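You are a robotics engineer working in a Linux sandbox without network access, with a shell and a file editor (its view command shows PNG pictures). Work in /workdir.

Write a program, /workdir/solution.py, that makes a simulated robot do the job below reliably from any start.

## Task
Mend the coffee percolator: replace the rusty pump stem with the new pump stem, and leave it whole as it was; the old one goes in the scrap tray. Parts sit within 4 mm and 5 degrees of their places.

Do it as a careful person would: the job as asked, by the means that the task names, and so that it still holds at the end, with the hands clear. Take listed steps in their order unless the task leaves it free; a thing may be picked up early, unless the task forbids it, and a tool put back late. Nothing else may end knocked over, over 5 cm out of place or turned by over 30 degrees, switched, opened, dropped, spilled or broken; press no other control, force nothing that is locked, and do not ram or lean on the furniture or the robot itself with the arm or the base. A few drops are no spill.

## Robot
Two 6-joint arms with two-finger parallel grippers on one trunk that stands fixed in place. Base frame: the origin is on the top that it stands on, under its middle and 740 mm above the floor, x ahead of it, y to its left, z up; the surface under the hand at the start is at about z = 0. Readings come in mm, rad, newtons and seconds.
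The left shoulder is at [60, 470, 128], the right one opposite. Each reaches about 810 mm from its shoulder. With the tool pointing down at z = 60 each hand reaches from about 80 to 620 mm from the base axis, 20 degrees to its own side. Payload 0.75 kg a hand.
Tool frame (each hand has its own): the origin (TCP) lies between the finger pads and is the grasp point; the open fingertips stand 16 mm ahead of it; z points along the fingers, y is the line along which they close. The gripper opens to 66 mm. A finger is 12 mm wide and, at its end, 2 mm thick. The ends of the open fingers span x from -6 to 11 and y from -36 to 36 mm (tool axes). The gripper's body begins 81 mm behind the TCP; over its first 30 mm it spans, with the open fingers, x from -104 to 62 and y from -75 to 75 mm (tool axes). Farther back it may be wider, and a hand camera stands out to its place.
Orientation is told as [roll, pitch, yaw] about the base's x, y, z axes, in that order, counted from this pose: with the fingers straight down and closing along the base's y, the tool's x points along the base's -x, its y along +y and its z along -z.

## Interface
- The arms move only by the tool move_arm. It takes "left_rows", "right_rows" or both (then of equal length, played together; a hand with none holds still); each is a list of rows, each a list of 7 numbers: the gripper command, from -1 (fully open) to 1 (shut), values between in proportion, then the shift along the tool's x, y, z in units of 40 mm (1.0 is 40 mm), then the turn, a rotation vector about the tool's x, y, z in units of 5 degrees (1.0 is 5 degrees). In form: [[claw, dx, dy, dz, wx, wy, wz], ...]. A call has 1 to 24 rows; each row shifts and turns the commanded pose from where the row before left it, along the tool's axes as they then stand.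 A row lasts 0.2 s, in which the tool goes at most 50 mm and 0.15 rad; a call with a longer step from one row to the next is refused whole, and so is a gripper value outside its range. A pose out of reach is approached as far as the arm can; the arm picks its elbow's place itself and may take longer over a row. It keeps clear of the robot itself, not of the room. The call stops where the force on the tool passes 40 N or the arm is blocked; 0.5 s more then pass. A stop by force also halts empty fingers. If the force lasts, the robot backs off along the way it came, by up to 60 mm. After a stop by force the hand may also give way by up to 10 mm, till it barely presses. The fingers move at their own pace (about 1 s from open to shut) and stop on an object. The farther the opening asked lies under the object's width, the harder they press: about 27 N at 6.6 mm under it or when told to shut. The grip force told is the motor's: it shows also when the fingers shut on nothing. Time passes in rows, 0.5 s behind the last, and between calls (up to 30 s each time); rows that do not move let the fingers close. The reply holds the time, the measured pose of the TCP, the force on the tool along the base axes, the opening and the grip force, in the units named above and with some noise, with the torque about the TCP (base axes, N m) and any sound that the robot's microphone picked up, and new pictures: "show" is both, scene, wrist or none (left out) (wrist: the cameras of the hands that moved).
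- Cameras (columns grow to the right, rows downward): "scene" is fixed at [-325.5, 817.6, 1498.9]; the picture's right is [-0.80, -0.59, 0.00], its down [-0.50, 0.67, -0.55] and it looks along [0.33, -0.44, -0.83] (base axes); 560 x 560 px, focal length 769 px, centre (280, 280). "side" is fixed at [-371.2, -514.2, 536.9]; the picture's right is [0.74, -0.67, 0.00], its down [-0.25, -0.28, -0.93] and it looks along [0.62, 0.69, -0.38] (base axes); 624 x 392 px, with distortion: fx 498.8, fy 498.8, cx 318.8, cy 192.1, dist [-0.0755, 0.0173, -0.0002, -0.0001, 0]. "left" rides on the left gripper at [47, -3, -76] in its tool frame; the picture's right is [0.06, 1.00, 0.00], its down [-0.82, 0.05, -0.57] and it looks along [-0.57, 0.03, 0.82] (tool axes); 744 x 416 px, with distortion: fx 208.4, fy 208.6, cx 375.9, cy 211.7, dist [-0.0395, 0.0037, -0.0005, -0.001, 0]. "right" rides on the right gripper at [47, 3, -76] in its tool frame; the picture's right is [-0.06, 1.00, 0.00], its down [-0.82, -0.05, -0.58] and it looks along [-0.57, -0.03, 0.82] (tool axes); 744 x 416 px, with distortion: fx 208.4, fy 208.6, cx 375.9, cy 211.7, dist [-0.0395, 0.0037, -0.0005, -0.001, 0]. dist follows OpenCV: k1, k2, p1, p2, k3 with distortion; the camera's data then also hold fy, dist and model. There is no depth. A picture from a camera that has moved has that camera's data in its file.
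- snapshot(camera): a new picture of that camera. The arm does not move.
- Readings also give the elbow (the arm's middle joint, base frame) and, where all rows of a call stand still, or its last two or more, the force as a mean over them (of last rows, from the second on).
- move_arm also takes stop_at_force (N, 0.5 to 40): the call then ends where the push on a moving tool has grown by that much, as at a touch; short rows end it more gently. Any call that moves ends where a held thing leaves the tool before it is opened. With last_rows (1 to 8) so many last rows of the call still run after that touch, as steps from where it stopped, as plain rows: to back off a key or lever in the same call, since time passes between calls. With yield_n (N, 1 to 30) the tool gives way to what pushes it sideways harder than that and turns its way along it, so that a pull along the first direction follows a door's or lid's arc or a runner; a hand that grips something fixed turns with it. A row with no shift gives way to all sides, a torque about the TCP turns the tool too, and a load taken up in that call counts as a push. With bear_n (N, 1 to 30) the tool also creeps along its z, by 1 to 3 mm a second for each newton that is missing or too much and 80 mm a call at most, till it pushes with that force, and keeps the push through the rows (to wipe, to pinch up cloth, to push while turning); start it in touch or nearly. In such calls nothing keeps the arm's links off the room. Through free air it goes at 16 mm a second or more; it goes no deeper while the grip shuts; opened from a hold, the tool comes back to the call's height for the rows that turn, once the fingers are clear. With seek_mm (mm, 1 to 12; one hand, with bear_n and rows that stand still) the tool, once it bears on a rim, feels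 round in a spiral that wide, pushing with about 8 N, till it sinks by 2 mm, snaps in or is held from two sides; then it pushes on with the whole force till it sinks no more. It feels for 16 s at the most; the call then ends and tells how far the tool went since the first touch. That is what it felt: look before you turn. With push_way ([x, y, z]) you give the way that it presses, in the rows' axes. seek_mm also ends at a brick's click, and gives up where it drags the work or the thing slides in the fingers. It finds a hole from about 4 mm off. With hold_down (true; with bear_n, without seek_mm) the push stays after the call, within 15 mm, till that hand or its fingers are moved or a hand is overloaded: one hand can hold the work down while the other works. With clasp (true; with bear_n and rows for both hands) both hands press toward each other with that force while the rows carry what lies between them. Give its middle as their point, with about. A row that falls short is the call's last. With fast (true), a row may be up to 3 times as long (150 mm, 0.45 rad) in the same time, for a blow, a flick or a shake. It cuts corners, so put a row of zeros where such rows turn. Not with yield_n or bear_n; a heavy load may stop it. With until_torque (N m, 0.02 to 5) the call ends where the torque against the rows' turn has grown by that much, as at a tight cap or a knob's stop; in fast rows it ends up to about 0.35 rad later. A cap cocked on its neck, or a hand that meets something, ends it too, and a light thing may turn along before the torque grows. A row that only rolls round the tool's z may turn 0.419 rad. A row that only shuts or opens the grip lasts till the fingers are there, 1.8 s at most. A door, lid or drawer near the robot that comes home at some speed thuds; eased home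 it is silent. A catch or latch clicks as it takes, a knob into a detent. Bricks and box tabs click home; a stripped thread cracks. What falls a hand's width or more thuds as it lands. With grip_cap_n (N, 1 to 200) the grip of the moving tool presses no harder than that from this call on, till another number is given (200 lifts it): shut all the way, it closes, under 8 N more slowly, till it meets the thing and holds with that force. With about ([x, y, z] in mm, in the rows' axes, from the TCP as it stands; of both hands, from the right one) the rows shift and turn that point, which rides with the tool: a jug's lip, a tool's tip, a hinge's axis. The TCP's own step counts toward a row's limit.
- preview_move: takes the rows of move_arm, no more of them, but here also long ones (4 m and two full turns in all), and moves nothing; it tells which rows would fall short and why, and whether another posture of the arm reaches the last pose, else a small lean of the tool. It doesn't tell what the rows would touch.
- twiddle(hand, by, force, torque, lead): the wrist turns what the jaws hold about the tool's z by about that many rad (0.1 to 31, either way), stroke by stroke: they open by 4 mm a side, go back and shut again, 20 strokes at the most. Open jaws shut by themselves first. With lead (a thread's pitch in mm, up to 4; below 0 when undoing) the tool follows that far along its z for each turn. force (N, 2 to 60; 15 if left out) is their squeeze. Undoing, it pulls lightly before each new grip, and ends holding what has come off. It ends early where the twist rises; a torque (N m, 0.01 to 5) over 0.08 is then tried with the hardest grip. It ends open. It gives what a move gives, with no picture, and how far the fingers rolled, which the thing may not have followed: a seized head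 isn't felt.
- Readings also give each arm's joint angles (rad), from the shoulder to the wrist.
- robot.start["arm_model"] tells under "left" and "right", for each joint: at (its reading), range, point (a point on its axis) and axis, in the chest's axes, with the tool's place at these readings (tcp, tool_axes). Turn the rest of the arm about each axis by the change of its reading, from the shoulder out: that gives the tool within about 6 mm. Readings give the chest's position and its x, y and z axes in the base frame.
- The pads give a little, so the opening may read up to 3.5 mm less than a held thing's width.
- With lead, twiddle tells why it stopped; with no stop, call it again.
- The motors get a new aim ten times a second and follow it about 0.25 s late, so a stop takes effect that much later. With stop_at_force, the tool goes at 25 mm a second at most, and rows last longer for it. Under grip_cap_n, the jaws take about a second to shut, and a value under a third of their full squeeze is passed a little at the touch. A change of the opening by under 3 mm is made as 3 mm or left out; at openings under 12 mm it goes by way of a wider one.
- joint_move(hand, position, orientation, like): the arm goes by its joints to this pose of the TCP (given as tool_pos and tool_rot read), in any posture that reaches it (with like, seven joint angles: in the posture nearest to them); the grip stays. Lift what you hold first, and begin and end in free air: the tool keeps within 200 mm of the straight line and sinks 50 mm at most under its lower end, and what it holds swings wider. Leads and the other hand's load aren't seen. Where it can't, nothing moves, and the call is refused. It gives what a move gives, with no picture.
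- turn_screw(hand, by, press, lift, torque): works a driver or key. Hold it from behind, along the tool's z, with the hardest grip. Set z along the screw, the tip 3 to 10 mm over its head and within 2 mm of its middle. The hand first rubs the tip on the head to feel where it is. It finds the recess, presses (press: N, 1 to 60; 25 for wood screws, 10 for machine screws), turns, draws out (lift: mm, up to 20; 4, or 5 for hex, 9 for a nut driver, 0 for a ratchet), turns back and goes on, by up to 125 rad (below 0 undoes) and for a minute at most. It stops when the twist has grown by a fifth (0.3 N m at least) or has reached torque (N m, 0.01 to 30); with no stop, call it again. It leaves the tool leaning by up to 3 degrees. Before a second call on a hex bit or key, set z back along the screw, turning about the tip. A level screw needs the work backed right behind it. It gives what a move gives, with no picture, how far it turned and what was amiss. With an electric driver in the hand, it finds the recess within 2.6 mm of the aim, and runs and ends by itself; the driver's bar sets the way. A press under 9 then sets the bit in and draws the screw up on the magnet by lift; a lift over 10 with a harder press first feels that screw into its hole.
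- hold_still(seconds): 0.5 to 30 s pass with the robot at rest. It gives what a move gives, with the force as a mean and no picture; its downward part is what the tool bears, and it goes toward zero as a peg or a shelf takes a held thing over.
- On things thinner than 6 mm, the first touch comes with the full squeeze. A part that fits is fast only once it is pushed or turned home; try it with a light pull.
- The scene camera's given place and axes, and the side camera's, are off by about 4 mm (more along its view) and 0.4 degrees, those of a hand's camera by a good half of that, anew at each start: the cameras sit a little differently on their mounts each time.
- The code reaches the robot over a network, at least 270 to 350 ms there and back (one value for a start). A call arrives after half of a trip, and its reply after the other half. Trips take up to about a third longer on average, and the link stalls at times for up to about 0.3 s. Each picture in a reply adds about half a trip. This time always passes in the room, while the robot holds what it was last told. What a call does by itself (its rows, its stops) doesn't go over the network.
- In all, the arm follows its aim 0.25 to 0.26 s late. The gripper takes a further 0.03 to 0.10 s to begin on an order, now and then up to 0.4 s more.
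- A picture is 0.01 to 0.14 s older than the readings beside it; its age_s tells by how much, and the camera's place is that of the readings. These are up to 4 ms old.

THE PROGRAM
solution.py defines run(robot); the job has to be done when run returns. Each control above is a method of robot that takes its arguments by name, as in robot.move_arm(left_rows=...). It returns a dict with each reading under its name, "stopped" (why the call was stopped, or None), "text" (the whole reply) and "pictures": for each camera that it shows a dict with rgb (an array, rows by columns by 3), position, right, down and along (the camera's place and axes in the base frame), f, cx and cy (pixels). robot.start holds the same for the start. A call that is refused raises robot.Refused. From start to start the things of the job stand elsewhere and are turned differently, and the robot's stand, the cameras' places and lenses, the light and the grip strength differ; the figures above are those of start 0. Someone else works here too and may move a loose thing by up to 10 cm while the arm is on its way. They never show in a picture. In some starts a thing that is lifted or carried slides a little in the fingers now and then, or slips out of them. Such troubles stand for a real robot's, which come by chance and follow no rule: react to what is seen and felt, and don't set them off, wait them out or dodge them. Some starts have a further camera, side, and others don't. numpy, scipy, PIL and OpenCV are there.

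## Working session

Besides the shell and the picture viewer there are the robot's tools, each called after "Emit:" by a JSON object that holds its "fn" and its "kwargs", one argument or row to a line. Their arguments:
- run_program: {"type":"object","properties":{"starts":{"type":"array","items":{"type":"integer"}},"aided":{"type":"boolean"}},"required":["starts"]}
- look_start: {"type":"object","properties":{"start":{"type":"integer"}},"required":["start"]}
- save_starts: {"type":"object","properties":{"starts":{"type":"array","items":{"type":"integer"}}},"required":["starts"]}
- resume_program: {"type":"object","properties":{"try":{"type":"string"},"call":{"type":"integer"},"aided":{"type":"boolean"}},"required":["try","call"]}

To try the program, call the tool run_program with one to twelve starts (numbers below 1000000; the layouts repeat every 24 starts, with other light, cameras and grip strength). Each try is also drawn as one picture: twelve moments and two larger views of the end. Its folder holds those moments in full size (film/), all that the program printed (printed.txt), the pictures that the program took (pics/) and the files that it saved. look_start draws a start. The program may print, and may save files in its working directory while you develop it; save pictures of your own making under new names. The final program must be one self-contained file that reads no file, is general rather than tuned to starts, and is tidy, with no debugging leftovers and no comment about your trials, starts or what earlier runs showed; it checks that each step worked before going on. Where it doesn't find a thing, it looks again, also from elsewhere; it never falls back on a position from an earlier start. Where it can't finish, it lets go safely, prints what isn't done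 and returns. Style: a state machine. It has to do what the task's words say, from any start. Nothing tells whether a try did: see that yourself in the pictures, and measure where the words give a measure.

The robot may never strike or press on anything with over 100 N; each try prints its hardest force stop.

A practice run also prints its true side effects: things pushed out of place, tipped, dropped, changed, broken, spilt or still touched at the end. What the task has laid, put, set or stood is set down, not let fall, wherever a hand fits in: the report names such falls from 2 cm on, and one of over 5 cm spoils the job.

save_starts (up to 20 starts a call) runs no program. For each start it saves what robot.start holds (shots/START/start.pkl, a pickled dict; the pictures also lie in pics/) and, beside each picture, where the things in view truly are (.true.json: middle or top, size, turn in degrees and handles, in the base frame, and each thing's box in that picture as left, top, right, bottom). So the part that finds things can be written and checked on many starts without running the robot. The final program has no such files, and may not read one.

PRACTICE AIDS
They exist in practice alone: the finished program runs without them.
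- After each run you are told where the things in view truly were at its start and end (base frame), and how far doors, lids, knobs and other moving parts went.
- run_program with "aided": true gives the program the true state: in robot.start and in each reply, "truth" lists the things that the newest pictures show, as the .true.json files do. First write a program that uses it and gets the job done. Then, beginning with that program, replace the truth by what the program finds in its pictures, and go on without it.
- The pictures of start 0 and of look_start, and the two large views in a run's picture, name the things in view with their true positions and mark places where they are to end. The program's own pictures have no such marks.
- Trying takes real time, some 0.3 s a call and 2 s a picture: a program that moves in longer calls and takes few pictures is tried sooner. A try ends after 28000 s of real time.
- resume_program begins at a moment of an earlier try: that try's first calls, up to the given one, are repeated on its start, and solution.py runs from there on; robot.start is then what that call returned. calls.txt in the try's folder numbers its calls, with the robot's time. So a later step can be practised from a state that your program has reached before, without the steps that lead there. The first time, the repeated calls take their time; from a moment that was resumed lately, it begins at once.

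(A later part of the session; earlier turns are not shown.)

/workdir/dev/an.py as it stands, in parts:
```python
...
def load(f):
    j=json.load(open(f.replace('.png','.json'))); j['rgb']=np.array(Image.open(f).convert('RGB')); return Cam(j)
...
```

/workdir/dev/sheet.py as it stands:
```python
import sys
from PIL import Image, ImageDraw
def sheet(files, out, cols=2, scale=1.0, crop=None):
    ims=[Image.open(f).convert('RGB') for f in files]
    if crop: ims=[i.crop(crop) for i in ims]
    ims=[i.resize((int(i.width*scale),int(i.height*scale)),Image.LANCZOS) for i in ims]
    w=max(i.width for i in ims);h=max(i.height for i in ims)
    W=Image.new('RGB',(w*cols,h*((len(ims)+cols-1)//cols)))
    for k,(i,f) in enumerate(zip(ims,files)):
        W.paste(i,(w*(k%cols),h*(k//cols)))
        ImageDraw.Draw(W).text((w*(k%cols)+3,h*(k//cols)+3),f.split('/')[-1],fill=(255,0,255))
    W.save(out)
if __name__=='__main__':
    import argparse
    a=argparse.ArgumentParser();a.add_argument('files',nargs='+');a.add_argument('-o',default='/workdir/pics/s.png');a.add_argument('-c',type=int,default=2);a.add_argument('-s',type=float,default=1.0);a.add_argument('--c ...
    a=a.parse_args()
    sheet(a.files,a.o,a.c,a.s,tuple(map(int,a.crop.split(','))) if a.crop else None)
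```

```bash
cd /workdir; cut -c1-260 runs/008_start0/printed.txt | head -150
```

```text
  c1 t2.7 l n10 tcp [293.2 468.7 315.8] lag [ 3.1 -1.2 -2.4] F [ 7.2 -0.2  5.5] w 65.9 skew [0. 0. 0.]
  c3 t5.8 r n9 tcp [ 291.7 -472.   317.1] lag [ 1.6 -1.9 -1.1] F [6.2 0.  2.3] w 65.9 skew [0. 0. 0.]
Pose(foot=array([220.,  -6.,   0.]), axis=array([0., 0., 1.])) [130.  205.7   0. ] Pose(foot=array([ 330.5, -175. ,    0. ]), axis=array([0., 0., 1.]))
>> take ['right', 'lid', 10]
  c7 t13.4 r n12 tcp [218.3  -8.8 232.2] lag [-1.7 -2.8  0.2] F [ -4.1 -13.3  -7.4] w 65.9 skew [0. 0. 0.]
   #001 pic5 LID r60 sup 0.90 n 126 h 0 foot [215.6  -3.7 121.4] d [-4.4  2.3  3.4] lean [-0.3 -1.5]
  c9 t15.3 r n2 tcp [215.8  -3.2 201.8] lag [ 0.9  1.3 -8.2] F [ 6.1 18.8  4.3] w 55.9 skew [ 0.2  1.5 -0.1]
   #002 pic6 LID r14 sup 0.89 n 119 h 0 foot [215.2  -6.5 121.6] d [0.2 0.  0.2] lean [-0.1 -0.2]
  c11 t17.2 r n2 tcp [214.6  -6.9 186.4] lag [ 1.7  1.2 -6.9] F [ 6.6 16.5  3.8] w 55.9 skew [ 0.2  1.7 -0.1]
   #003 pic7 LID r6 sup 0.83 n 100 h 0 foot [215.   -6.8 122.1] d [-0.2 -0.   0.5] lean [0. 0.]
  c13 t19.2 r n3 tcp [214.3  -7.5 173. ] lag [ 2.5  0.3 -6.2] F [ 6.7 14.8  3.1] w 55.9 skew [ 0.2  1.6 -0.1]
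  c14 t20.4 r n2 tcp [214.   -7.6 163.8] lag [ 1.4 -0.6 -3.4] F [ 4.3 11.5  2.5] w 55.9 skew [ 0.2  1.6 -0.1]
  c15 t21.4 r n1 tcp [214.3  -6.6 163.6] lag [ 0.7 -0.4 -0.9] F [3.1 8.6 2.8] w 55.9 skew [ 0.2  1.6 -0.1]
  c16 t23.1 r n2 tcp [213.9  -6.4 163.2] lag [ 0.3 -0.2 -1.3] F [2.  8.2 3.3] w 28.1 skew [ 0.2  1.6 -0.1]
  c17 t24.5 r n3 tcp [213.2  -8.4 184.8] lag [ -0.4  -2.2 -12.2] F [ 0.9 -1.4 -7.7] w 28.1 skew [ 0.2  1.6 -0.1]
   #004 pic8 LID r5 sup 0.80 n 81 h 0 foot [214.1  -9.2 143.7] d [-0.7 -0.   0.4] lean [0.3 0.6]
   TRUE [('percopot', [225, -14, 63], 0), ('pumpstem', [336, -171, 59], 0), ('percolid', [217, -13, 164], 1), ('scraptray', [129, 211, 15], 0)]
>> set_down ['right', 'lid', array([ 170., -240.,    0.]), 10]
  c19 t29.1 r n16 tcp [ 170.9 -239.4   66.9] lag [0.7 0.2 3.8] F [-0.6  0.6  4.1] w 28.1 skew [ 0.2  1.6 -0.1]
   !! move_arm stopped in row 12 (right hand): the force on the tool changed by as much as was asked; the commanded pose now lies on the row's line, as far along as the tool got ["stopped in row 12 (right hand): the force on the tool changed by as much as was 
  c20 t32.2 r n18 tcp [ 172.4 -237.2   44.1] lag [0. 0. 0.] F [ 1.1  3.2 -2.1] w 28.1 skew [ 0.2  1.6 -0.1]
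  c21 t33.7 r n2 tcp [ 171.7 -239.3   43.6] lag [-0.7 -2.1 -0.5] F [ 1.1  2.6 -2.4] w 44.0 skew [ 0.2  1.6 -0.1]
  c22 t35.3 r n4 tcp [ 170.  -241.7   91.8] lag [-2.4 -4.5 -5.2] F [ 0.9  0.5 -7.6] w 44.0 skew [ 0.2  1.6 -0.1]
   #005 pic9 LID r12 sup 0.96 n 120 h 0 foot [ 173.4 -237.4    2.7] d [ 0.7 -0.4 -0.3] lean [-0.1  0. ]
   TRUE [('percopot', [225, -14, 63], 0), ('pumpstem', [336, -171, 59], 0), ('percolid', [176, -242, 25], 0), ('rustystem', [218, -11, 63], 0), ('scraptray', [129, 211, 15], 0)]
>> take ['right', 'spreader', 10]
  c24 t38.8 r n9 tcp [215.5 -12.5 195.8] lag [ 0.5 -5.8 -4.8] F [ -4.3 -12.7  -5.4] w 65.9 skew [ 0.2  1.6 -0.1]
   #006 pic10 POT r60 sup 0.94 n 176 h 0 foot [214.8  -7.2   2.2] d [-0.2 -0.4 -1.9] lean [ 0. -0.]
   #007 pic10 SPREADER r6 sup 1.00 n 139 h 195 foot [214.8  -7.1 102.3] d [0.  0.  0.1] lean [ 0.  -0.2]
  c26 t41.0 r n2 tcp [215.3  -5.8 179.9] lag [ 2.4 -4.1  1.2] F [1.2 1.7 3.6] w 38.1 skew [ 0.3  1.8 -0.1]
   #008 pic11 POT r14 sup 0.92 n 156 h 0 foot [215.1  -7.1   2.2] d [0.4 0.  0. ] lean [0. 0.]
   #009 pic11 SPREADER r6 sup 1.00 n 130 h 195 foot [215.2  -7.1 102.2] d [0. 0. 0.] lean [-0.1  0. ]
  c28 t43.4 r n3 tcp [214.5  -6.1 147.7] lag [ 3.3 -3.   0.6] F [0.  1.2 3.7] w 38.1 skew [ 0.2  1.8 -0.1]
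   #010 pic12 POT r6 sup 0.88 n 137 h 0 foot [215.1  -7.2   2.6] d [-0.  -0.1  0.4] lean [0. 0.]
   #011 pic12 SPREADER r6 sup 1.00 n 115 h 172 foot [215.2  -7.1 102.6] d [0. 0. 0.] lean [-0. -0.]
  c30 t45.3 r n2 tcp [213.   -6.1 135.4] lag [ 2.6 -2.2  0.3] F [1.1 1.2 5.7] w 38.1 skew [ 0.2  1.9 -0.1]
  c31 t46.5 r n2 tcp [212.7  -6.7 123.9] lag [ 0.1 -1.7  0.1] F [0.2 1.9 4.8] w 38.1 skew [ 0.2  1.9 -0.1]
  c32 t48.2 r n2 tcp [213.3  -6.8 123.2] lag [ 0.7 -1.8 -0.6] F [-0.5 -1.2  5.2] w 18.9 skew [ 0.2  1.9 -0.1]
  c33 t49.8 r n4 tcp [213.1  -7.  163. ] lag [  0.5  -2.  -16.5] F [ 0.3  2.2 -7.5] w 18.9 skew [ 0.2  1.9 -0.1]
   #012 pic13 SPREADER r5 sup 0.96 n 92 h 114 foot [214.6  -7.  142.7] d [-2.2  1.1  0.9] lean [0.7 1.6]
   TRUE [('percopot', [225, -14, 63], 0), ('pumpstem', [336, -171, 59], 0), ('coffebask', [218, -11, 80], 0), ('coffespre', [217, -11, 148], 2), ('percolid', [176, -242, 25], 0), ('scraptray', [129, 211, 15], 0)]
>> set_down ['right', 'spreader', array([ 280., -320.,    0.]), 10]
  c35 t55.0 r n19 tcp [ 278.2 -321.    46.5] lag [-1.2 -0.7  4.1] F [0.2 0.6 5.7] w 18.9 skew [ 0.1  1.7 -0. ]
   !! move_arm stopped in row 12 (right hand): the force on the tool changed by as much as was asked; the commanded pose now lies on the row's line, as far along as the tool got ["stopped in row 12 (right hand): the force on the tool changed by as much as was 
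  c36 t58.3 r n18 tcp [ 278.6 -320.5   21.9] lag [0. 0. 0.] F [ 2.8  3.  -2.2] w 18.9 skew [ 0.1  1.7 -0. ]
  c37 t59.7 r n2 tcp [ 277.8 -322.2   21.8] lag [-0.8 -1.7 -0.1] F [ 1.   0.2 -1.9] w 34.8 skew [ 0.1  1.7 -0. ]
  c38 t61.1 r n3 tcp [ 274.5 -324.3   58.7] lag [-4.1 -3.8 -2.8] F [ 0.5  1.1 -7.6] w 34.8 skew [ 0.1  1.7 -0. ]
   #013 pic14 SPREADER r12 sup 1.00 n 119 h 172 foot [ 274.1 -316.5    1.1] d [-5.1  3.8 -0.4] lean [ 0.  -0.1]
   TRUE [('percopot', [225, -14, 63], 0), ('pumpstem', [336, -171, 59], 0), ('coffespre', [275, -319, 8], 0), ('percolid', [176, -242, 25], 0), ('scraptray', [129, 211, 15], 0)]
>> take ['right', 'basket', 10]
  c40 t65.3 r n13 tcp [217.2  -9.9 181.4] lag [ 2.1 -2.7  2.8] F [1.5 1.5 5.9] w 65.9 skew [ 0.2  1.9 -0.1]
   #014 pic15 POT r60 sup 0.89 n 167 h 0 foot [214.9  -7.3   2.1] d [-0.2 -0.1 -0.4] lean [0. 0.]
   #015 pic15 BASKET r6 sup 1.00 n 187 h 160 foot [215.2  -7.3  62.5] d [0.3 0.1 0.4] lean [0.1 0. ]
  c42 t67.4 r n2 tcp [214.2  -7.5 152.9] lag [ 2.4 -2.9  1.2] F [0.1 2.4 5. ] w 35.9 skew [ 0.3  1.8 -0.1]
   #016 pic16 POT r14 sup 0.91 n 141 h 0 foot [215.   -7.    2.5] d [0.1 0.3 0.3] lean [0. 0.]
   #017 pic16 BASKET r6 sup 1.00 n 151 h 150 foot [215.5  -6.8  62.6] d [0.5 0.2 0.2] lean [-0.1 -0.1]
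  c44 t69.5 r n2 tcp [213.7  -5.9 128.9] lag [ 1.9 -2.1  2.3] F [0.7 1.3 5.6] w 35.9 skew [ 0.3  1.9 -0.1]
   #018 pic17 POT r6 sup 0.87 n 123 h 0 foot [215.1  -6.9   2.7] d [0.1 0.1 0.2] lean [0.  0.1]
   #019 pic17 BASKET r6 sup 0.74 n 122 h 134 foot [215.5  -6.7  62.7] d [0.4 0.1 0. ] lean [-0.   0.1]
  c46 t71.5 r n2 tcp [213.2  -6.6 115. ] lag [ 1.  -2.1  2.2] F [0.9 1.  5.3] w 35.9 skew [ 0.2  1.8 -0.1]
  c47 t72.7 r n2 tcp [213.6  -6.  103.2] lag [-0.8 -1.5  1.7] F [0.6 2.7 5.1] w 35.9 skew [ 0.2  1.8 -0.1]
  c48 t74.3 r n2 tcp [213.9  -6.2 102.8] lag [-0.5 -1.7  1.3] F [0.5 0.6 4.3] w 16.6 skew [ 0.2  1.8 -0.1]
  c49 t76.5 r n7 tcp [214.2  -5.9 180.9] lag [ -0.2  -1.4 -18.1] F [ 0.1  1.7 -6.9] w 16.6 skew [ 0.2  1.8 -0.1]
   #020 pic18 BASKET r5 sup 0.95 n 112 h 95 foot [215.   -7.5 141.4] d [-1.9  0.2  0.7] lean [0.4 1.8]
   TRUE [('percopot', [225, -14, 63], 0), ('pumpstem', [336, -171, 59], 0), ('coffebask', [218, -11, 159], 2), ('percolid', [176, -242, 25], 0), ('rustystem', [217, -13, 63], 0), ('scraptray', [129, 211, 15], 0)]
>> set_down ['right', 'basket', array([ 400., -310.,    0.]), 10]
  c51 t82.1 r n21 tcp [ 398.9 -311.4   65.2] lag [-1.5 -1.6  3.4] F [0.6 0.6 4.7] w 16.6 skew [ 0.2  1.7 -0. ]
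   !! move_arm stopped in row 12 (right hand): the force on the tool changed by as much as was asked; the commanded pose now lies on the row's line, as far along as the tool got ["stopped in row 12 (right hand): the force on the tool changed by as much as was 
  c52 t85.4 r n18 tcp [ 400.1 -310.7   41.1] lag [0. 0. 0.] F [ 3.1  2.5 -0.9] w 16.6 skew [ 0.2  1.7 -0. ]
  c53 t86.8 r n2 tcp [ 398.6 -311.3   41.3] lag [-1.5 -0.6  0.2] F [ 2.8  1.5 -2.1] w 32.6 skew [ 0.2  1.7 -0. ]
  c54 t88.4 r n4 tcp [ 396.5 -313.1   79.9] lag [-3.6 -2.4 -6.4] F [ 1.3 -0.7 -7.2] w 32.6 skew [ 0.2  1.7 -0. ]
   #021 pic19 BASKET r12 sup 0.99 n 152 h 152 foot [ 399.7 -310.9    1.3] d [ 0.1 -0.1  0. ] lean [-0.1 -0.1]
   TRUE [('percopot', [225, -14, 63], 0), ('pumpstem', [336, -171, 59], 0), ('coffebask', [400, -313, 20], 0), ('coffespre', [275, -319, 8], 0), ('percolid', [176, -242, 25], 0), ('scraptray', [129, 211, 15], 0)]
>> take ['left', 'rusty stem', 10]
  c56 t92.1 r n10 tcp [ 289.4 -467.4  316.5] lag [-0.7  2.7 -1.7] F [ 1.3  1.2 -6.1] w 65.5 skew [ 0.2  1.7 -0. ]
  c57 t95.7 l n14 tcp [217.8  -8.8 194.7] lag [ 2.7 -1.9  6. ] F [ 0.1 -1.4  5.8] w 65.9 skew [0. 0. 0.]
   #022 pic20 POT r60 sup 0.94 n 182 h 0 foot [212.1 -17.3   4. ] d [ -2.9 -10.4   1.3] lean [1.  1.3]
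   #023 pic20 STEM_TIP r8 sup 0.83 n 54 h 0 foot [214.3 -17.    7.9] d [-1.1 -4.1  0.1] lean [0.2 1.5]
  c59 t97.9 l n3 tcp [213.6 -13.3 165.7] lag [ 1.8 -2.6  6.8] F [-0.4 -2.   6.4] w 35.9 skew [-1.3  0.9  0.2]
   #024 pic21 POT r14 sup 0.95 n 151 h 0 foot [215.1 -12.9   4. ] d [-0.3  0.1  0.3] lean [ 0. -0.]
   #025 pic21 STEM_TIP r8 sup 0.50 n 46 h 0 foot [215.  -17.4   8.2] d [-0.1 -4.4  0.2] lean [-0.4  1.8]
  c61 t99.8 l n2 tcp [213.5 -13.5 139.4] lag [ 0.2 -3.3  7. ] F [-0.6 -2.5  4.8] w 35.9 skew [-1.3  0.9  0.3]
   #026 pic22 POT r6 sup 0.95 n 137 h 0 foot [215.2 -13.5   4. ] d [ 0.  -0.5 -0.1] lean [-0.  0.]
   #027 pic22 STEM_TIP r8 sup 0.62 n 43 h 0 foot [212.   -8.6   7.9] d [-3.2  4.9 -0. ] lean [ 0.2 -0.2]
  c63 t101.9 l n3 tcp [213.2  -9.9 123.2] lag [ 1.2 -4.5  4. ] F [ 2.1 -4.7  5.2] w 35.9 skew [-1.3  0.9  0.3]
  c64 t103.1 l n2 tcp [212.5  -8.5 115.2] lag [ 1.3 -4.   4.2] F [ 1.7 -5.4  5.2] w 35.9 skew [-1.3  0.9  0.3]
  c65 t104.7 l n2 tcp [212.7  -8.4 114.9] lag [ 1.5 -3.9  3.9] F [-2.2  3.1  2.6] w 7.0 skew [-1.3  0.9  0.3]
  c66 t107.9 l n12 tcp [213.3  -6.  264.9] lag [ 2.1 -1.5 -0.1] F [ -6.3  19.3 -10.3] w 7.0 skew [-1.3  0.9  0.3]
   #028 pic23 STEM r5 sup 1.00 n 70 h 0 foot [214.5 -12.9 159.9] d [ 2.1 -7.6  2. ] lean [0.3 0.9]
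   TRUE [('percopot', [225, -14, 63], 0), ('pumpstem', [336, -171, 59], 0), ('coffebask', [400, -313, 20], 0), ('coffespre', [275, -319, 8], 0), ('percolid', [176, -242, 25], 0), ('rustystem', [217, -12, 214], 1), ('scraptray', [129, 211, 15], 0)]
>> set_down ['left', 'rusty stem', array([130. , 205.7,   4. ]), 10, 'tray']
  c68 t112.5 l n16 tcp [130.5 207.6 134.3] lag [ 1.9 -3.5  2.9] F [ 0.4 -0.7  5.4] w 7.0 skew [-1.3  0.9  0.3]
   !! move_arm stopped in row 11 (left hand): the force on the tool changed by as much as was asked; the commanded pose now lies on the row's line, as far along as the tool got ["stopped in row 11 (left hand): the force on the tool changed by as much as was as
  c69 t115.5 l n18 tcp [130.9 207.1 113. ] lag [0. 0. 0.] F [ 0.   0.3 -2.3] w 0.0 skew [-1.3  0.9  0.3]
  c70 t117.1 l n2 tcp [130.6 207.8 113. ] lag [-0.3  0.7  0. ] F [ 0.3  0.3 -1.1] w 24.1 skew [-1.3  0.9  0.3]
  c71 t118.9 l n5 tcp [130.  208.8 165.4] lag [-0.9  1.7 -5.3] F [ 1.4 -0.6 -7.7] w 24.1 skew [-1.3  0.9  0.3]
   #029 pic24 STEM r12 sup 0.94 n 96 h 0 foot [134.4 195.    7.3] d [ 1.3 -5.4 -0.4] lean [-0.3  0.8]
   TRUE [('percopot', [225, -14, 63], 0), ('pumpstem', [336, -171, 59], 0), ('coffebask', [400, -313, 20], 0), ('coffespre', [275, -319, 8], 0), ('percolid', [176, -242, 25], 0), ('rustystem', [137, 198, 63], 0), ('scraptray', [129, 211, 15], 0)]
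>> take ['right', 'new stem', 10]
  c73 t123.3 l n14 tcp [288.3 468.8 317.4] lag [-1.8 -1.1 -0.8] F [-6.4 -1.  -9.1] w 65.9 skew [-1.2  1.7  0.2]
  c74 t126.0 r n9 tcp [ 329.6 -174.   185.3] lag [-0.9  1.   3.3] F [0.5 1.  5. ] w 65.5 skew [ 0.2  1.8 -0. ]
   #030 pic25 STEM r60 sup 0.98 n 104 h 0 foot [ 333.9 -167.3    0.2] d [3.4 7.7 0.2] lean [-0.2 -0.4]
  c76 t127.8 r n2 tcp [ 331.7 -169.5  158.1] lag [-1.5 -0.3  3.1] F [1.9 1.2 5.2] w 43.7 skew [ 0.3  2.2 -0.1]
   #031 pic26 STEM r14 sup 0.96 n 97 h 0 foot [ 333.4 -168.7    0.2] d [ 0.  -0.1  0.1] lean [0.1 0.3]
  c78 t129.6 r n2 tcp [ 332.9 -166.3  132.5] lag [-1.2  1.2  3.2] F [0.8 1.6 5.5] w 43.7 skew [ 0.2  2.  -0.1]
   #032 pic27 STEM r6 sup 1.00 n 87 h 0 foot [ 334.2 -168.4    1. ] d [ 0.6 -0.5  0.8] lean [-0.1 -0.2]
  c80 t131.4 r n2 tcp [ 332.8 -167.8  120. ] lag [-1.5  1.1  2.7] F [0.7 0.7 4.4] w 43.7 skew [ 0.3  2.2 -0.1]
  c81 t132.6 r n2 tcp [ 332.4 -169.1  108.2] lag [-3.1  0.8  2.9] F [0.4 1.4 4.8] w 43.7 skew [ 0.3  2.2 -0.1]
  c82 t134.3 r n2 tcp [ 332.2 -169.4  107.3] lag [-3.3  0.5  2. ] F [-0.5 -1.   5.6] w 8.1 skew [ 0.3  2.2 -0.1]
  c83 t137.5 r n12 tcp [ 335.1 -166.8  258.9] lag [-0.4  3.1 -6.1] F [-4.3 -4.3 -6.1] w 8.1 skew [ 0.3  2.2 -0.1]
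   #033 pic28 STEM r5 sup 1.00 n 71 h 0 foot [ 336.1 -167.6  153.9] d [-0.5  1.2  2.1] lean [0.4 0.5]
   TRUE [('percopot', [225, -14, 63], 0), ('pumpstem', [338, -169, 211], 1), ('coffebask', [400, -313, 20], 0), ('percolid', [176, -242, 25], 0), ('rustystem', [137, 198, 63], 0), ('scraptray', [129, 211, 15], 0)]
>> put_in ['right', 'new stem', 10]
  c85 t140.4 r n8 tcp [212.8 -12.2 262.8] lag [-2.1  2.  -3.2] F [ -4.7 -14.6  -8.9] w 8.1 skew [ 0.2  1.8 -0.1]
   #034 pic29 STEM r5 sup 1.00 n 72 h 0 foot [214.2 -13.5 159.3] d [-0.2 -0.4  1.5] lean [0.2 0.8]
   #035 pic29 POT r25 sup 0.93 n 167 h 0 foot [214.9  -6.8   1.9] d [-0.3  6.6 -2.1] lean [0. 0.]
  c87 t143.0 r n4 tcp [215.2  -5.6 231.6] lag [-0.1  3.3 -4.9] F [ 3.6 11.2  6. ] w 8.1 skew [ 0.2  1.8 -0.1]
   #036 pic30 STEM r5 sup 1.00 n 75 h 0 foot [216.6  -6.4 127.9] d [0.  0.  0.1] lean [-0.1  0.4]
   #037 pic30 POT r5 sup 0.93 n 165 h 0 foot [214.9  -6.9   2.4] d [-0.  -0.1  0.5] lean [0. 0.]
  c89 t145.7 r n6 tcp [214.4  -7.5 182.5] lag [  0.6   2.6 -11.6] F [ 5.5 17.4  3.4] w 8.1 skew [ 0.2  1.8 -0.1]
   #038 pic31 POT r5 sup 0.87 n 137 h 0 foot [215.   -7.    2.3] d [ 0.1 -0.1 -0.1] lean [0. 0.]
  c91 t147.8 r n4 tcp [213.9  -6.  162.3] lag [ 0.7  2.1 -3.1] F [1.6 6.7 4. ] w 8.1 skew [ 0.2  1.8 -0.1]
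   #039 pic32 POT r5 sup 0.82 n 124 h 0 foot [214.9  -7.2   2.5] d [-0.  -0.2  0.2] lean [0. 0.]
  c93 t149.9 r n4 tcp [213.1  -8.1 138.6] lag [0.  1.  1.4] F [0.4 2.1 4.7] w 8.1 skew [ 0.2  1.8 -0.1]
   #040 pic33 POT r5 sup 0.81 n 108 h 0 foot [215.   -7.1   2.5] d [ 0.1  0.1 -0.1] lean [0. 0.]
  c95 t151.8 r n3 tcp [212.9  -8.1 122.4] lag [-0.5  1.   2.4] F [-0.2  1.4  4.4] w 8.1 skew [ 0.2  1.8 -0.1]
   !! move_arm stopped in row 7 (right hand): the force on the tool changed by as much as was asked; the commanded pose now lies on the row's line, as far along as the tool got ["stopped in row 7 (right hand): the force on the tool changed by as much as was as
  c96 t154.0 r n9 tcp [213.3  -8.  111.8] lag [0. 0. 0.] F [-0.2 -2.1 -1.5] w 8.1 skew [ 0.2  1.8 -0.1]
put_in new stem before [ 2.1 -0.4 -1.5] gap 1.9
  c97 t155.4 r n2 tcp [212.8  -9.4 111.7] lag [-0.5 -1.4 -0.1] F [-1.7 -6.  -1.4] w 24.1 skew [ 0.2  1.8 -0.1]
  c98 t157.2 r n5 tcp [212.9  -9.7 160.3] lag [ -0.4  -1.7 -11. ] F [-0.1  1.6 -6.1] w 24.1 skew [ 0.2  1.8 -0.1]
   #041 pic34 POT r6 sup 0.90 n 137 h 0 foot [214.6  -7.    2.6] d [-0.4  0.2  0.2] lean [0.2 0. ]
   #042 pic34 STEM_TIP r8 sup 0.83 n 47 h 0 foot [217.1  -4.5   6.7] d [2.  2.4 0.1] lean [-1.2 -1.3]
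tip offset [-0.4 -0.4  0. ]
   TRUE [('percopot', [225, -14, 63], 0), ('pumpstem', [218, -11, 63], 0), ('coffebask', [400, -313, 20], 0), ('percolid', [176, -242, 25], 0), ('rustystem', [137, 198, 63], 0), ('scraptray', [129, 211, 15], 0)]
>> take ['right', 'basket', 10]
  c100 t161.1 r n12 tcp [ 400.5 -309.2  131.2] lag [1.  1.8 6.2] F [1.2 1.  5.3] w 65.9 skew [ 0.2  1.8 -0. ]
   #043 pic35 BASKET r60 sup 0.98 n 194 h 167 foot [ 399.7 -311.1    1.1] d [ 0.2 -0.1 -0.2] lean [-0.1  0. ]
  c102 t163.4 r n3 tcp [ 399.4 -310.3   92.3] lag [1.1 2.  5.2] F [ 0.8 -0.1  4.8] w 35.5 skew [ 0.1  1.9 -0. ]
   #044 pic36 BASKET r14 sup 0.99 n 166 h 159 foot [ 399.4 -311.1    1.3] d [-0.1  0.   0.3] lean [ 0. -0.]
  c104 t165.4 r n2 tcp [ 398.4 -311.    66.2] lag [0.7 1.8 4.9] F [1.4 1.1 6. ] w 35.5 skew [ 0.2  1.9 -0. ]
   #045 pic37 BASKET r6 sup 0.98 n 150 h 134 foot [ 399.8 -311.3    1.6] d [ 0.4 -0.1  0.2] lean [0.  0.1]
  c106 t167.2 r n2 tcp [ 399.5 -310.1   54.4] lag [1.1 2.6 5.4] F [1.2 1.1 4.8] w 35.5 skew [ 0.1  1.8 -0. ]
  c107 t168.4 r n2 tcp [ 399.8 -310.3   41.7] lag [1.1 3.4 4.5] F [1.7 0.7 4.5] w 35.5 skew [ 0.1  1.8 -0. ]
  c108 t170.1 r n2 tcp [ 399.5 -310.2   41.4] lag [0.8 3.5 4.2] F [0.9 1.3 6.1] w 16.6 skew [ 0.1  1.8 -0. ]
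  c109 t173.3 r n12 tcp [ 397.9 -313.7  191.7] lag [-0.8  0.  -7.3] F [ 1.5  0.8 -7.3] w 16.6 skew [ 0.1  1.8 -0. ]
   #046 pic38 BASKET r5 sup 1.00 n 112 h 92 foot [ 397.3 -314.9  152.2] d [-0.   0.8  0.3] lean [0.9 0.4]
   TRUE [('percopot', [225, -14, 63], 0), ('pumpstem', [218, -11, 63], 0), ('coffebask', [398, -316, 171], 1), ('coffespre', [275, -319, 8], 0), ('percolid', [176, -242, 25], 0), ('rustystem', [137, 198, 63], 0), ('scraptray', [129, 211, 15], 0)]
>> put_in ['right', 'basket', 10]
  c111 t178.0 r n15 tcp [214.1  -8.5 200.5] lag [-1.1 -2.2  1.1] F [ -4.7 -14.1  -4.8] w 16.6 skew [ 0.4  1.7 -0.1]
```

View /workdir/runs/008_start0/film.png

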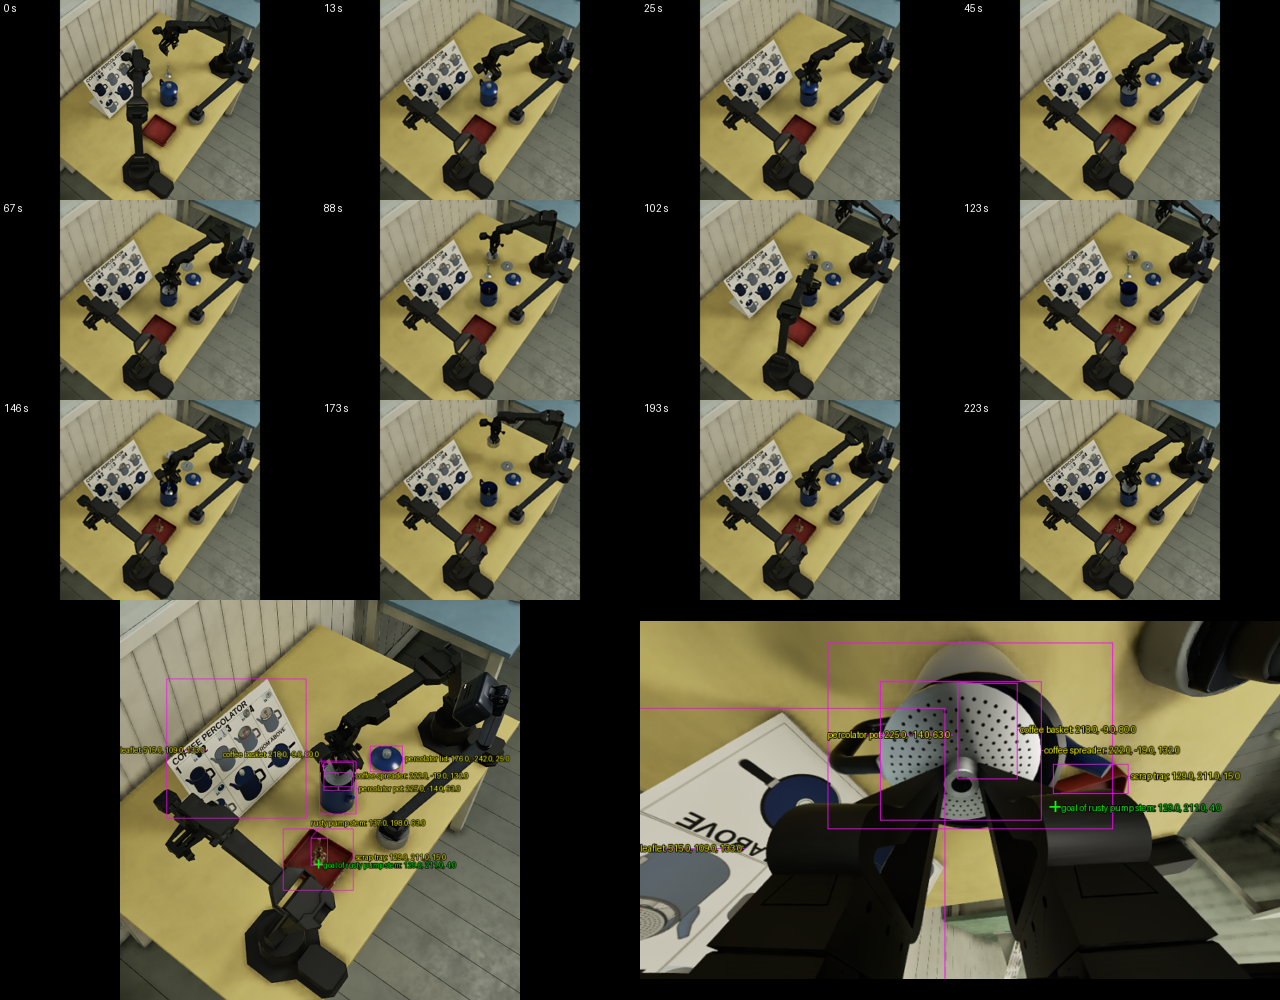

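```bash
cd /workdir; cut -c1-200 runs/008_start0/printed.txt | sed -n 149,185p; python3 dev/sheet.py runs/008_start0/o_02[23578].jpg runs/008_start0/o_03[0236].jpg runs/008_start0/o_04[02].jpg runs/008_start0/o_05[2345].jpg -c 5 -s 0.75
```

```text
>> put_in ['right', 'basket', 10]
  c111 t178.0 r n15 tcp [214.1  -8.5 200.5] lag [-1.1 -2.2  1.1] F [ -4.7 -14.1  -4.8] w 16.6 skew [ 0.4  1.7 -0.1]
   #047 pic39 BASKET r5 sup 0.97 n 111 h 91 foot [214.9  -9.5 160.8] d [-0.  -0.   0.1] lean [0.2 0.8]
   #048 pic39 POT r25 sup 0.92 n 84 h 0 foot [215.2  -6.9   2.4] d [ 0.  -0.1 -0.2] lean [0. 0.]
  c113 t180.3 r n3 tcp [214.8  -5.4 187.9] lag [-0.1 -0.7  4.8] F [1.4 4.2 4.2] w 16.6 skew [ 0.4  1.7 -0.1]
   #049 pic40 BASKET r5 sup 0.98 n 112 h 95 foot [216.2  -6.1 147.6] d [-0. -0.  0.] lean [-0. -0.]
   #050 pic40 POT r5 sup 0.88 n 87 h 0 foot [215.2  -7.    2.2] d [ 0.  -0.1 -0.2] lean [0. 0.]
  c115 t182.2 r n2 tcp [214.6  -5.9 176.3] lag [1.1 0.1 4.7] F [1.3 3.4 4.1] w 16.6 skew [ 0.4  1.7 -0.1]
   #051 pic41 BASKET r5 sup 0.97 n 110 h 93 foot [216.1  -6.4 136.1] d [ 0.  0. -0.] lean [-0.  -0.1]
   #052 pic41 POT r5 sup 0.88 n 86 h 0 foot [215.2  -6.7   2.5] d [-0.   0.3  0.3] lean [0. 0.]
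  c117 t184.0 r n1 tcp [213.7  -6.6 169.2] lag [1.5 0.1 4.2] F [1.6 4.7 4.7] w 16.6 skew [ 0.4  1.7 -0.1]
   !! move_arm stopped in row 3 (right hand): the force on the tool changed by as much as was asked; the commanded pose now lies on the row's line, as far along as the tool got ["stopped in row 3 (rig
  c119 t191.2 r n27 tcp [214.1  -3.5 102.8] lag [0. 0. 0.] F [-0.7 -5.1 -0.5] w 16.6 skew [ 0.4  1.7 -0.1]
put_in basket before [ 1.3 -0.  -0. ] gap 0.6
  c120 t192.7 r n2 tcp [214.5  -3.5 102.9] lag [0.4 0.  0.1] F [-1.2 -3.4 -0.6] w 32.6 skew [ 0.4  1.7 -0.1]
  c121 t194.3 r n4 tcp [214.2  -4.5 135.4] lag [  0.1  -1.  -12.7] F [ 1.5  0.8 -6.7] w 32.6 skew [ 0.4  1.7 -0.1]
   #053 pic42 POT r6 sup 0.84 n 124 h 0 foot [215.2  -7.    2.8] d [ 0.1 -0.3  0.3] lean [-0.  0.]
   #054 pic42 BASKET r6 sup 1.00 n 142 h 147 foot [215.3  -5.2  62.9] d [0.  1.7 0.1] lean [-0.1 -0.1]
   #055 pic43 POT r6 sup 0.85 n 127 h 0 foot [215.   -7.5   2.8] d [-0.2 -0.5  0. ] lean [0.1 0.2]
   #056 pic43 STEM_TIP r8 sup 0.88 n 46 h 0 foot [218.1 -16.3   6.8] d [ 2.9 -9.3 -0. ] lean [1.  0.4]
tip offset [ 5.  -8.6  0. ]
   TRUE [('percopot', [225, -14, 63], 0), ('pumpstem', [218, -10, 63], 0), ('coffebask', [218, -9, 80], 0), ('percolid', [176, -242, 25], 0), ('rustystem', [137, 198, 63], 0), ('scraptray', [129, 211,
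>> take ['right', 'spreader', 10]
  c124 t198.8 r n12 tcp [ 274.4 -314.4  128.9] lag [0.2 2.2 3.9] F [0.7 1.6 4.7] w 65.5 skew [ 0.2  1.7 -0. ]
   #057 pic44 SPREADER r60 sup 1.00 n 142 h 198 foot [ 274.3 -316.2    0.8] d [ 0.1  0.4 -0.3] lean [0.1 0. ]
  c126 t201.3 r n5 tcp [ 273.9 -315.2   73.4] lag [0.2 2.8 4.4] F [0.1 0.  4.5] w 38.5 skew [ 0.2  1.6 -0.1]
   #058 pic45 SPREADER r14 sup 1.00 n 129 h 192 foot [ 274.6 -316.4    0.8] d [ 0.1 -0.3  0.1] lean [-0.1 -0. ]
  c128 t203.1 r n2 tcp [ 273.8 -315.9   46.5] lag [0.3 2.9 4. ] F [1.2 0.3 5.6] w 38.5 skew [ 0.2  1.7 -0. ]
   #059 pic46 SPREADER r6 sup 1.00 n 114 h 172 foot [ 274.4 -316.6    1.6] d [ 0.  -0.1  0.7] lean [-0.1  0. ]
  c130 t205.0 r n2 tcp [ 274.2 -315.3   33.9] lag [0.8 3.7 3.8] F [1.2 1.4 5. ] w 38.5 skew [ 0.1  1.8 -0. ]
  c131 t206.2 r n2 tcp [ 273.5 -316.3   22.7] lag [-0.   4.   3.4] F [-0.5  1.2  5.9] w 38.5 skew [ 0.1  1.8 -0. ]
  c132 t207.8 r n2 tcp [ 273.5 -316.2   22.3] lag [-0.   4.1  3. ] F [1.4 2.1 4.7] w 18.9 skew [ 0.1  1.8 -0. ]
  c133 t211.0 r n12 tcp [ 270.7 -321.8  173.4] lag [-2.8 -1.5 -6.1] F [ 0.3  1.3 -6. ] w 18.9 skew [ 0.1  1.8 -0. ]
   #060 pic47 SPREADER r5 sup 0.99 n 90 h 116 foot [ 271.3 -322.4  153. ] d [-0.8  0.3  0.5] lean [0.7 0.5]
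   TRUE [('percopot', [225, -14, 63], 0), ('pumpstem', [218, -10, 63], 0), ('coffebask', [218, -9, 80], 0), ('coffespre', [272, -325, 159], 1), ('percolid', [176, -242, 25], 0), ('rustystem', [137, 19
>> put_in ['right', 'spreader', 10]
  c135 t215.1 r n13 tcp [215.4  -8.6 181.4] lag [ 0.3 -1.7  1. ] F [ -4.3 -12.6  -4.3] w 18.9 skew [ 0.3  1.7 -0.1]
```

View /workdir/pics/s.png

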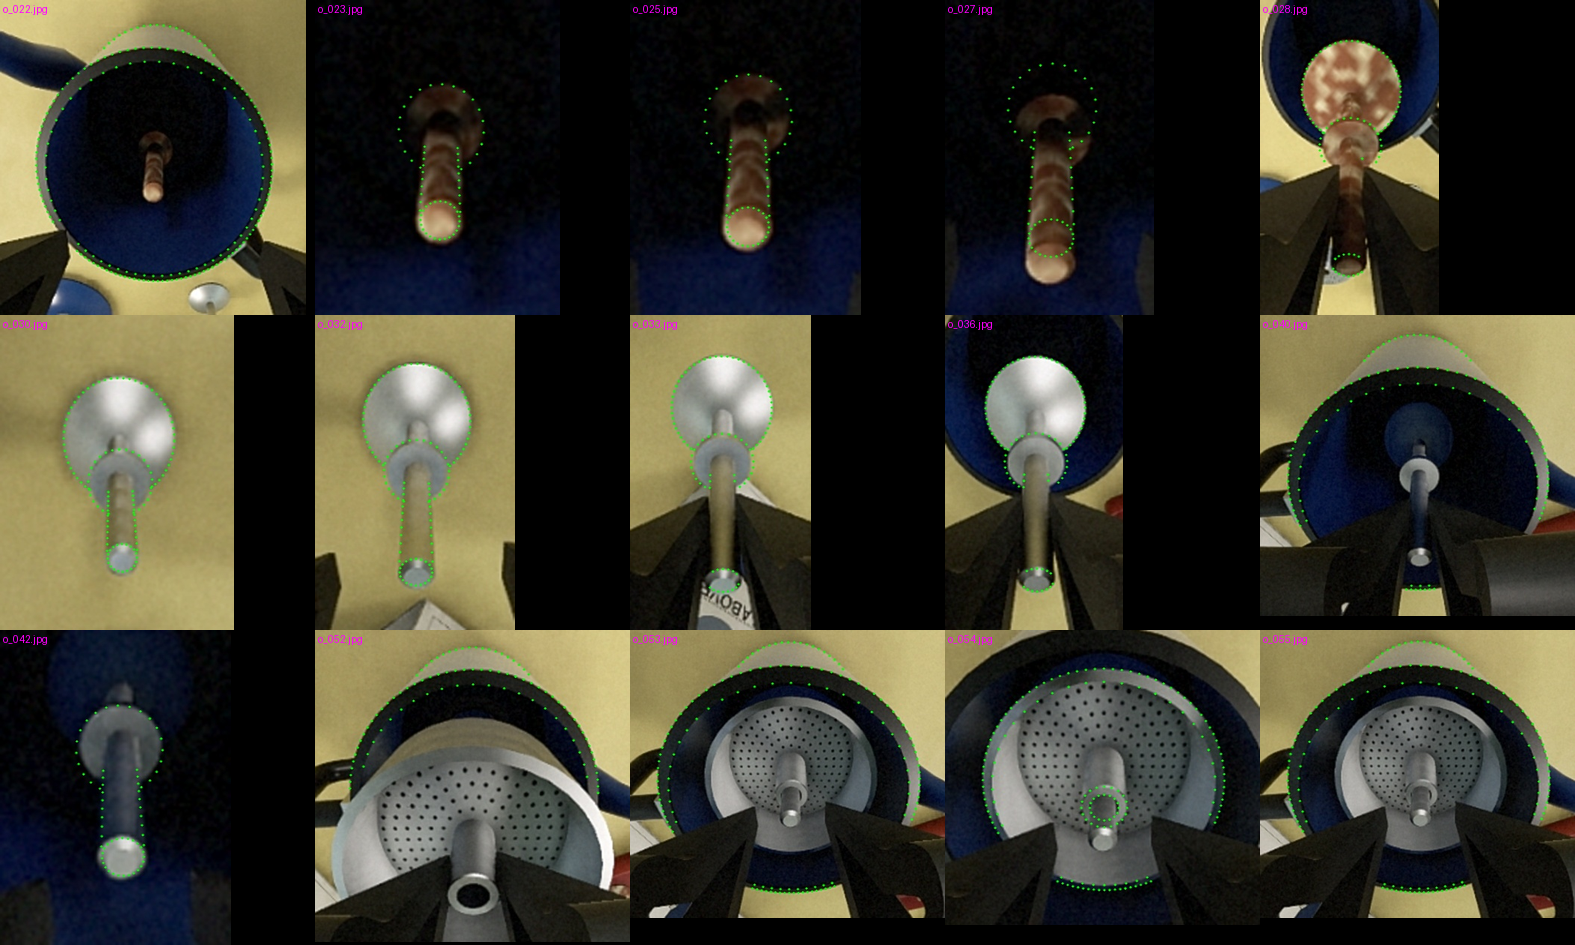

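```bash
cd /workdir; cat dev/lib.py; cat > dev/z1.py <<'E'
import sys; sys.path.insert(0,'/workdir/dev')
from lib import *
import pickle
ims=[]
for n,box in ((27,(335,105,415,265)),(28,(335,105,415,275)),(22,(335,120,415,270)),(34,(335,105,415,265)),(43,(335,120,415,280))):
    p=pickle.load(open(f'/workdir/runs/008_start0/p_{n:03d}.pkl','rb'))
    im=cv2.imdecode(p['rgb'],1)[...,::-1]
    c=im[70:290,325:425]
    ims.append(cv2.resize((255*(c/255.)**0.7).astype(np.uint8),None,fx=4,fy=4,interpolation=cv2.INTER_CUBIC))
cv2.imwrite('/workdir/pics/s.png',np.hstack(ims))
E
python3 dev/z1.py
```

```text
import glob, json, pickle, sys, os
from PIL import Image
for _f in sorted(glob.glob('/workdir/src/*.py')): exec(compile(open(_f).read(), _f, 'exec'))
np.set_printoptions(suppress=True, linewidth=200, precision=2)
def pic(f):
    j=json.load(open(f.replace('.png','.json'))); j['rgb']=np.array(Image.open(f).convert('RGB')); return j
def start(s): return pickle.load(open(f'/workdir/shots/{s}/start.pkl','rb'))
def truth(s):
    T={}
    for f in glob.glob(f'/workdir/shots/{s}/pics/*.true.json'):
        for x in json.load(open(f))['things']: T[x['name']]=x
    return T
def rot_of(rpy): return Rotation.from_euler('xyz', rpy).as_matrix() @ np.diag([-1.,1,-1])
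```

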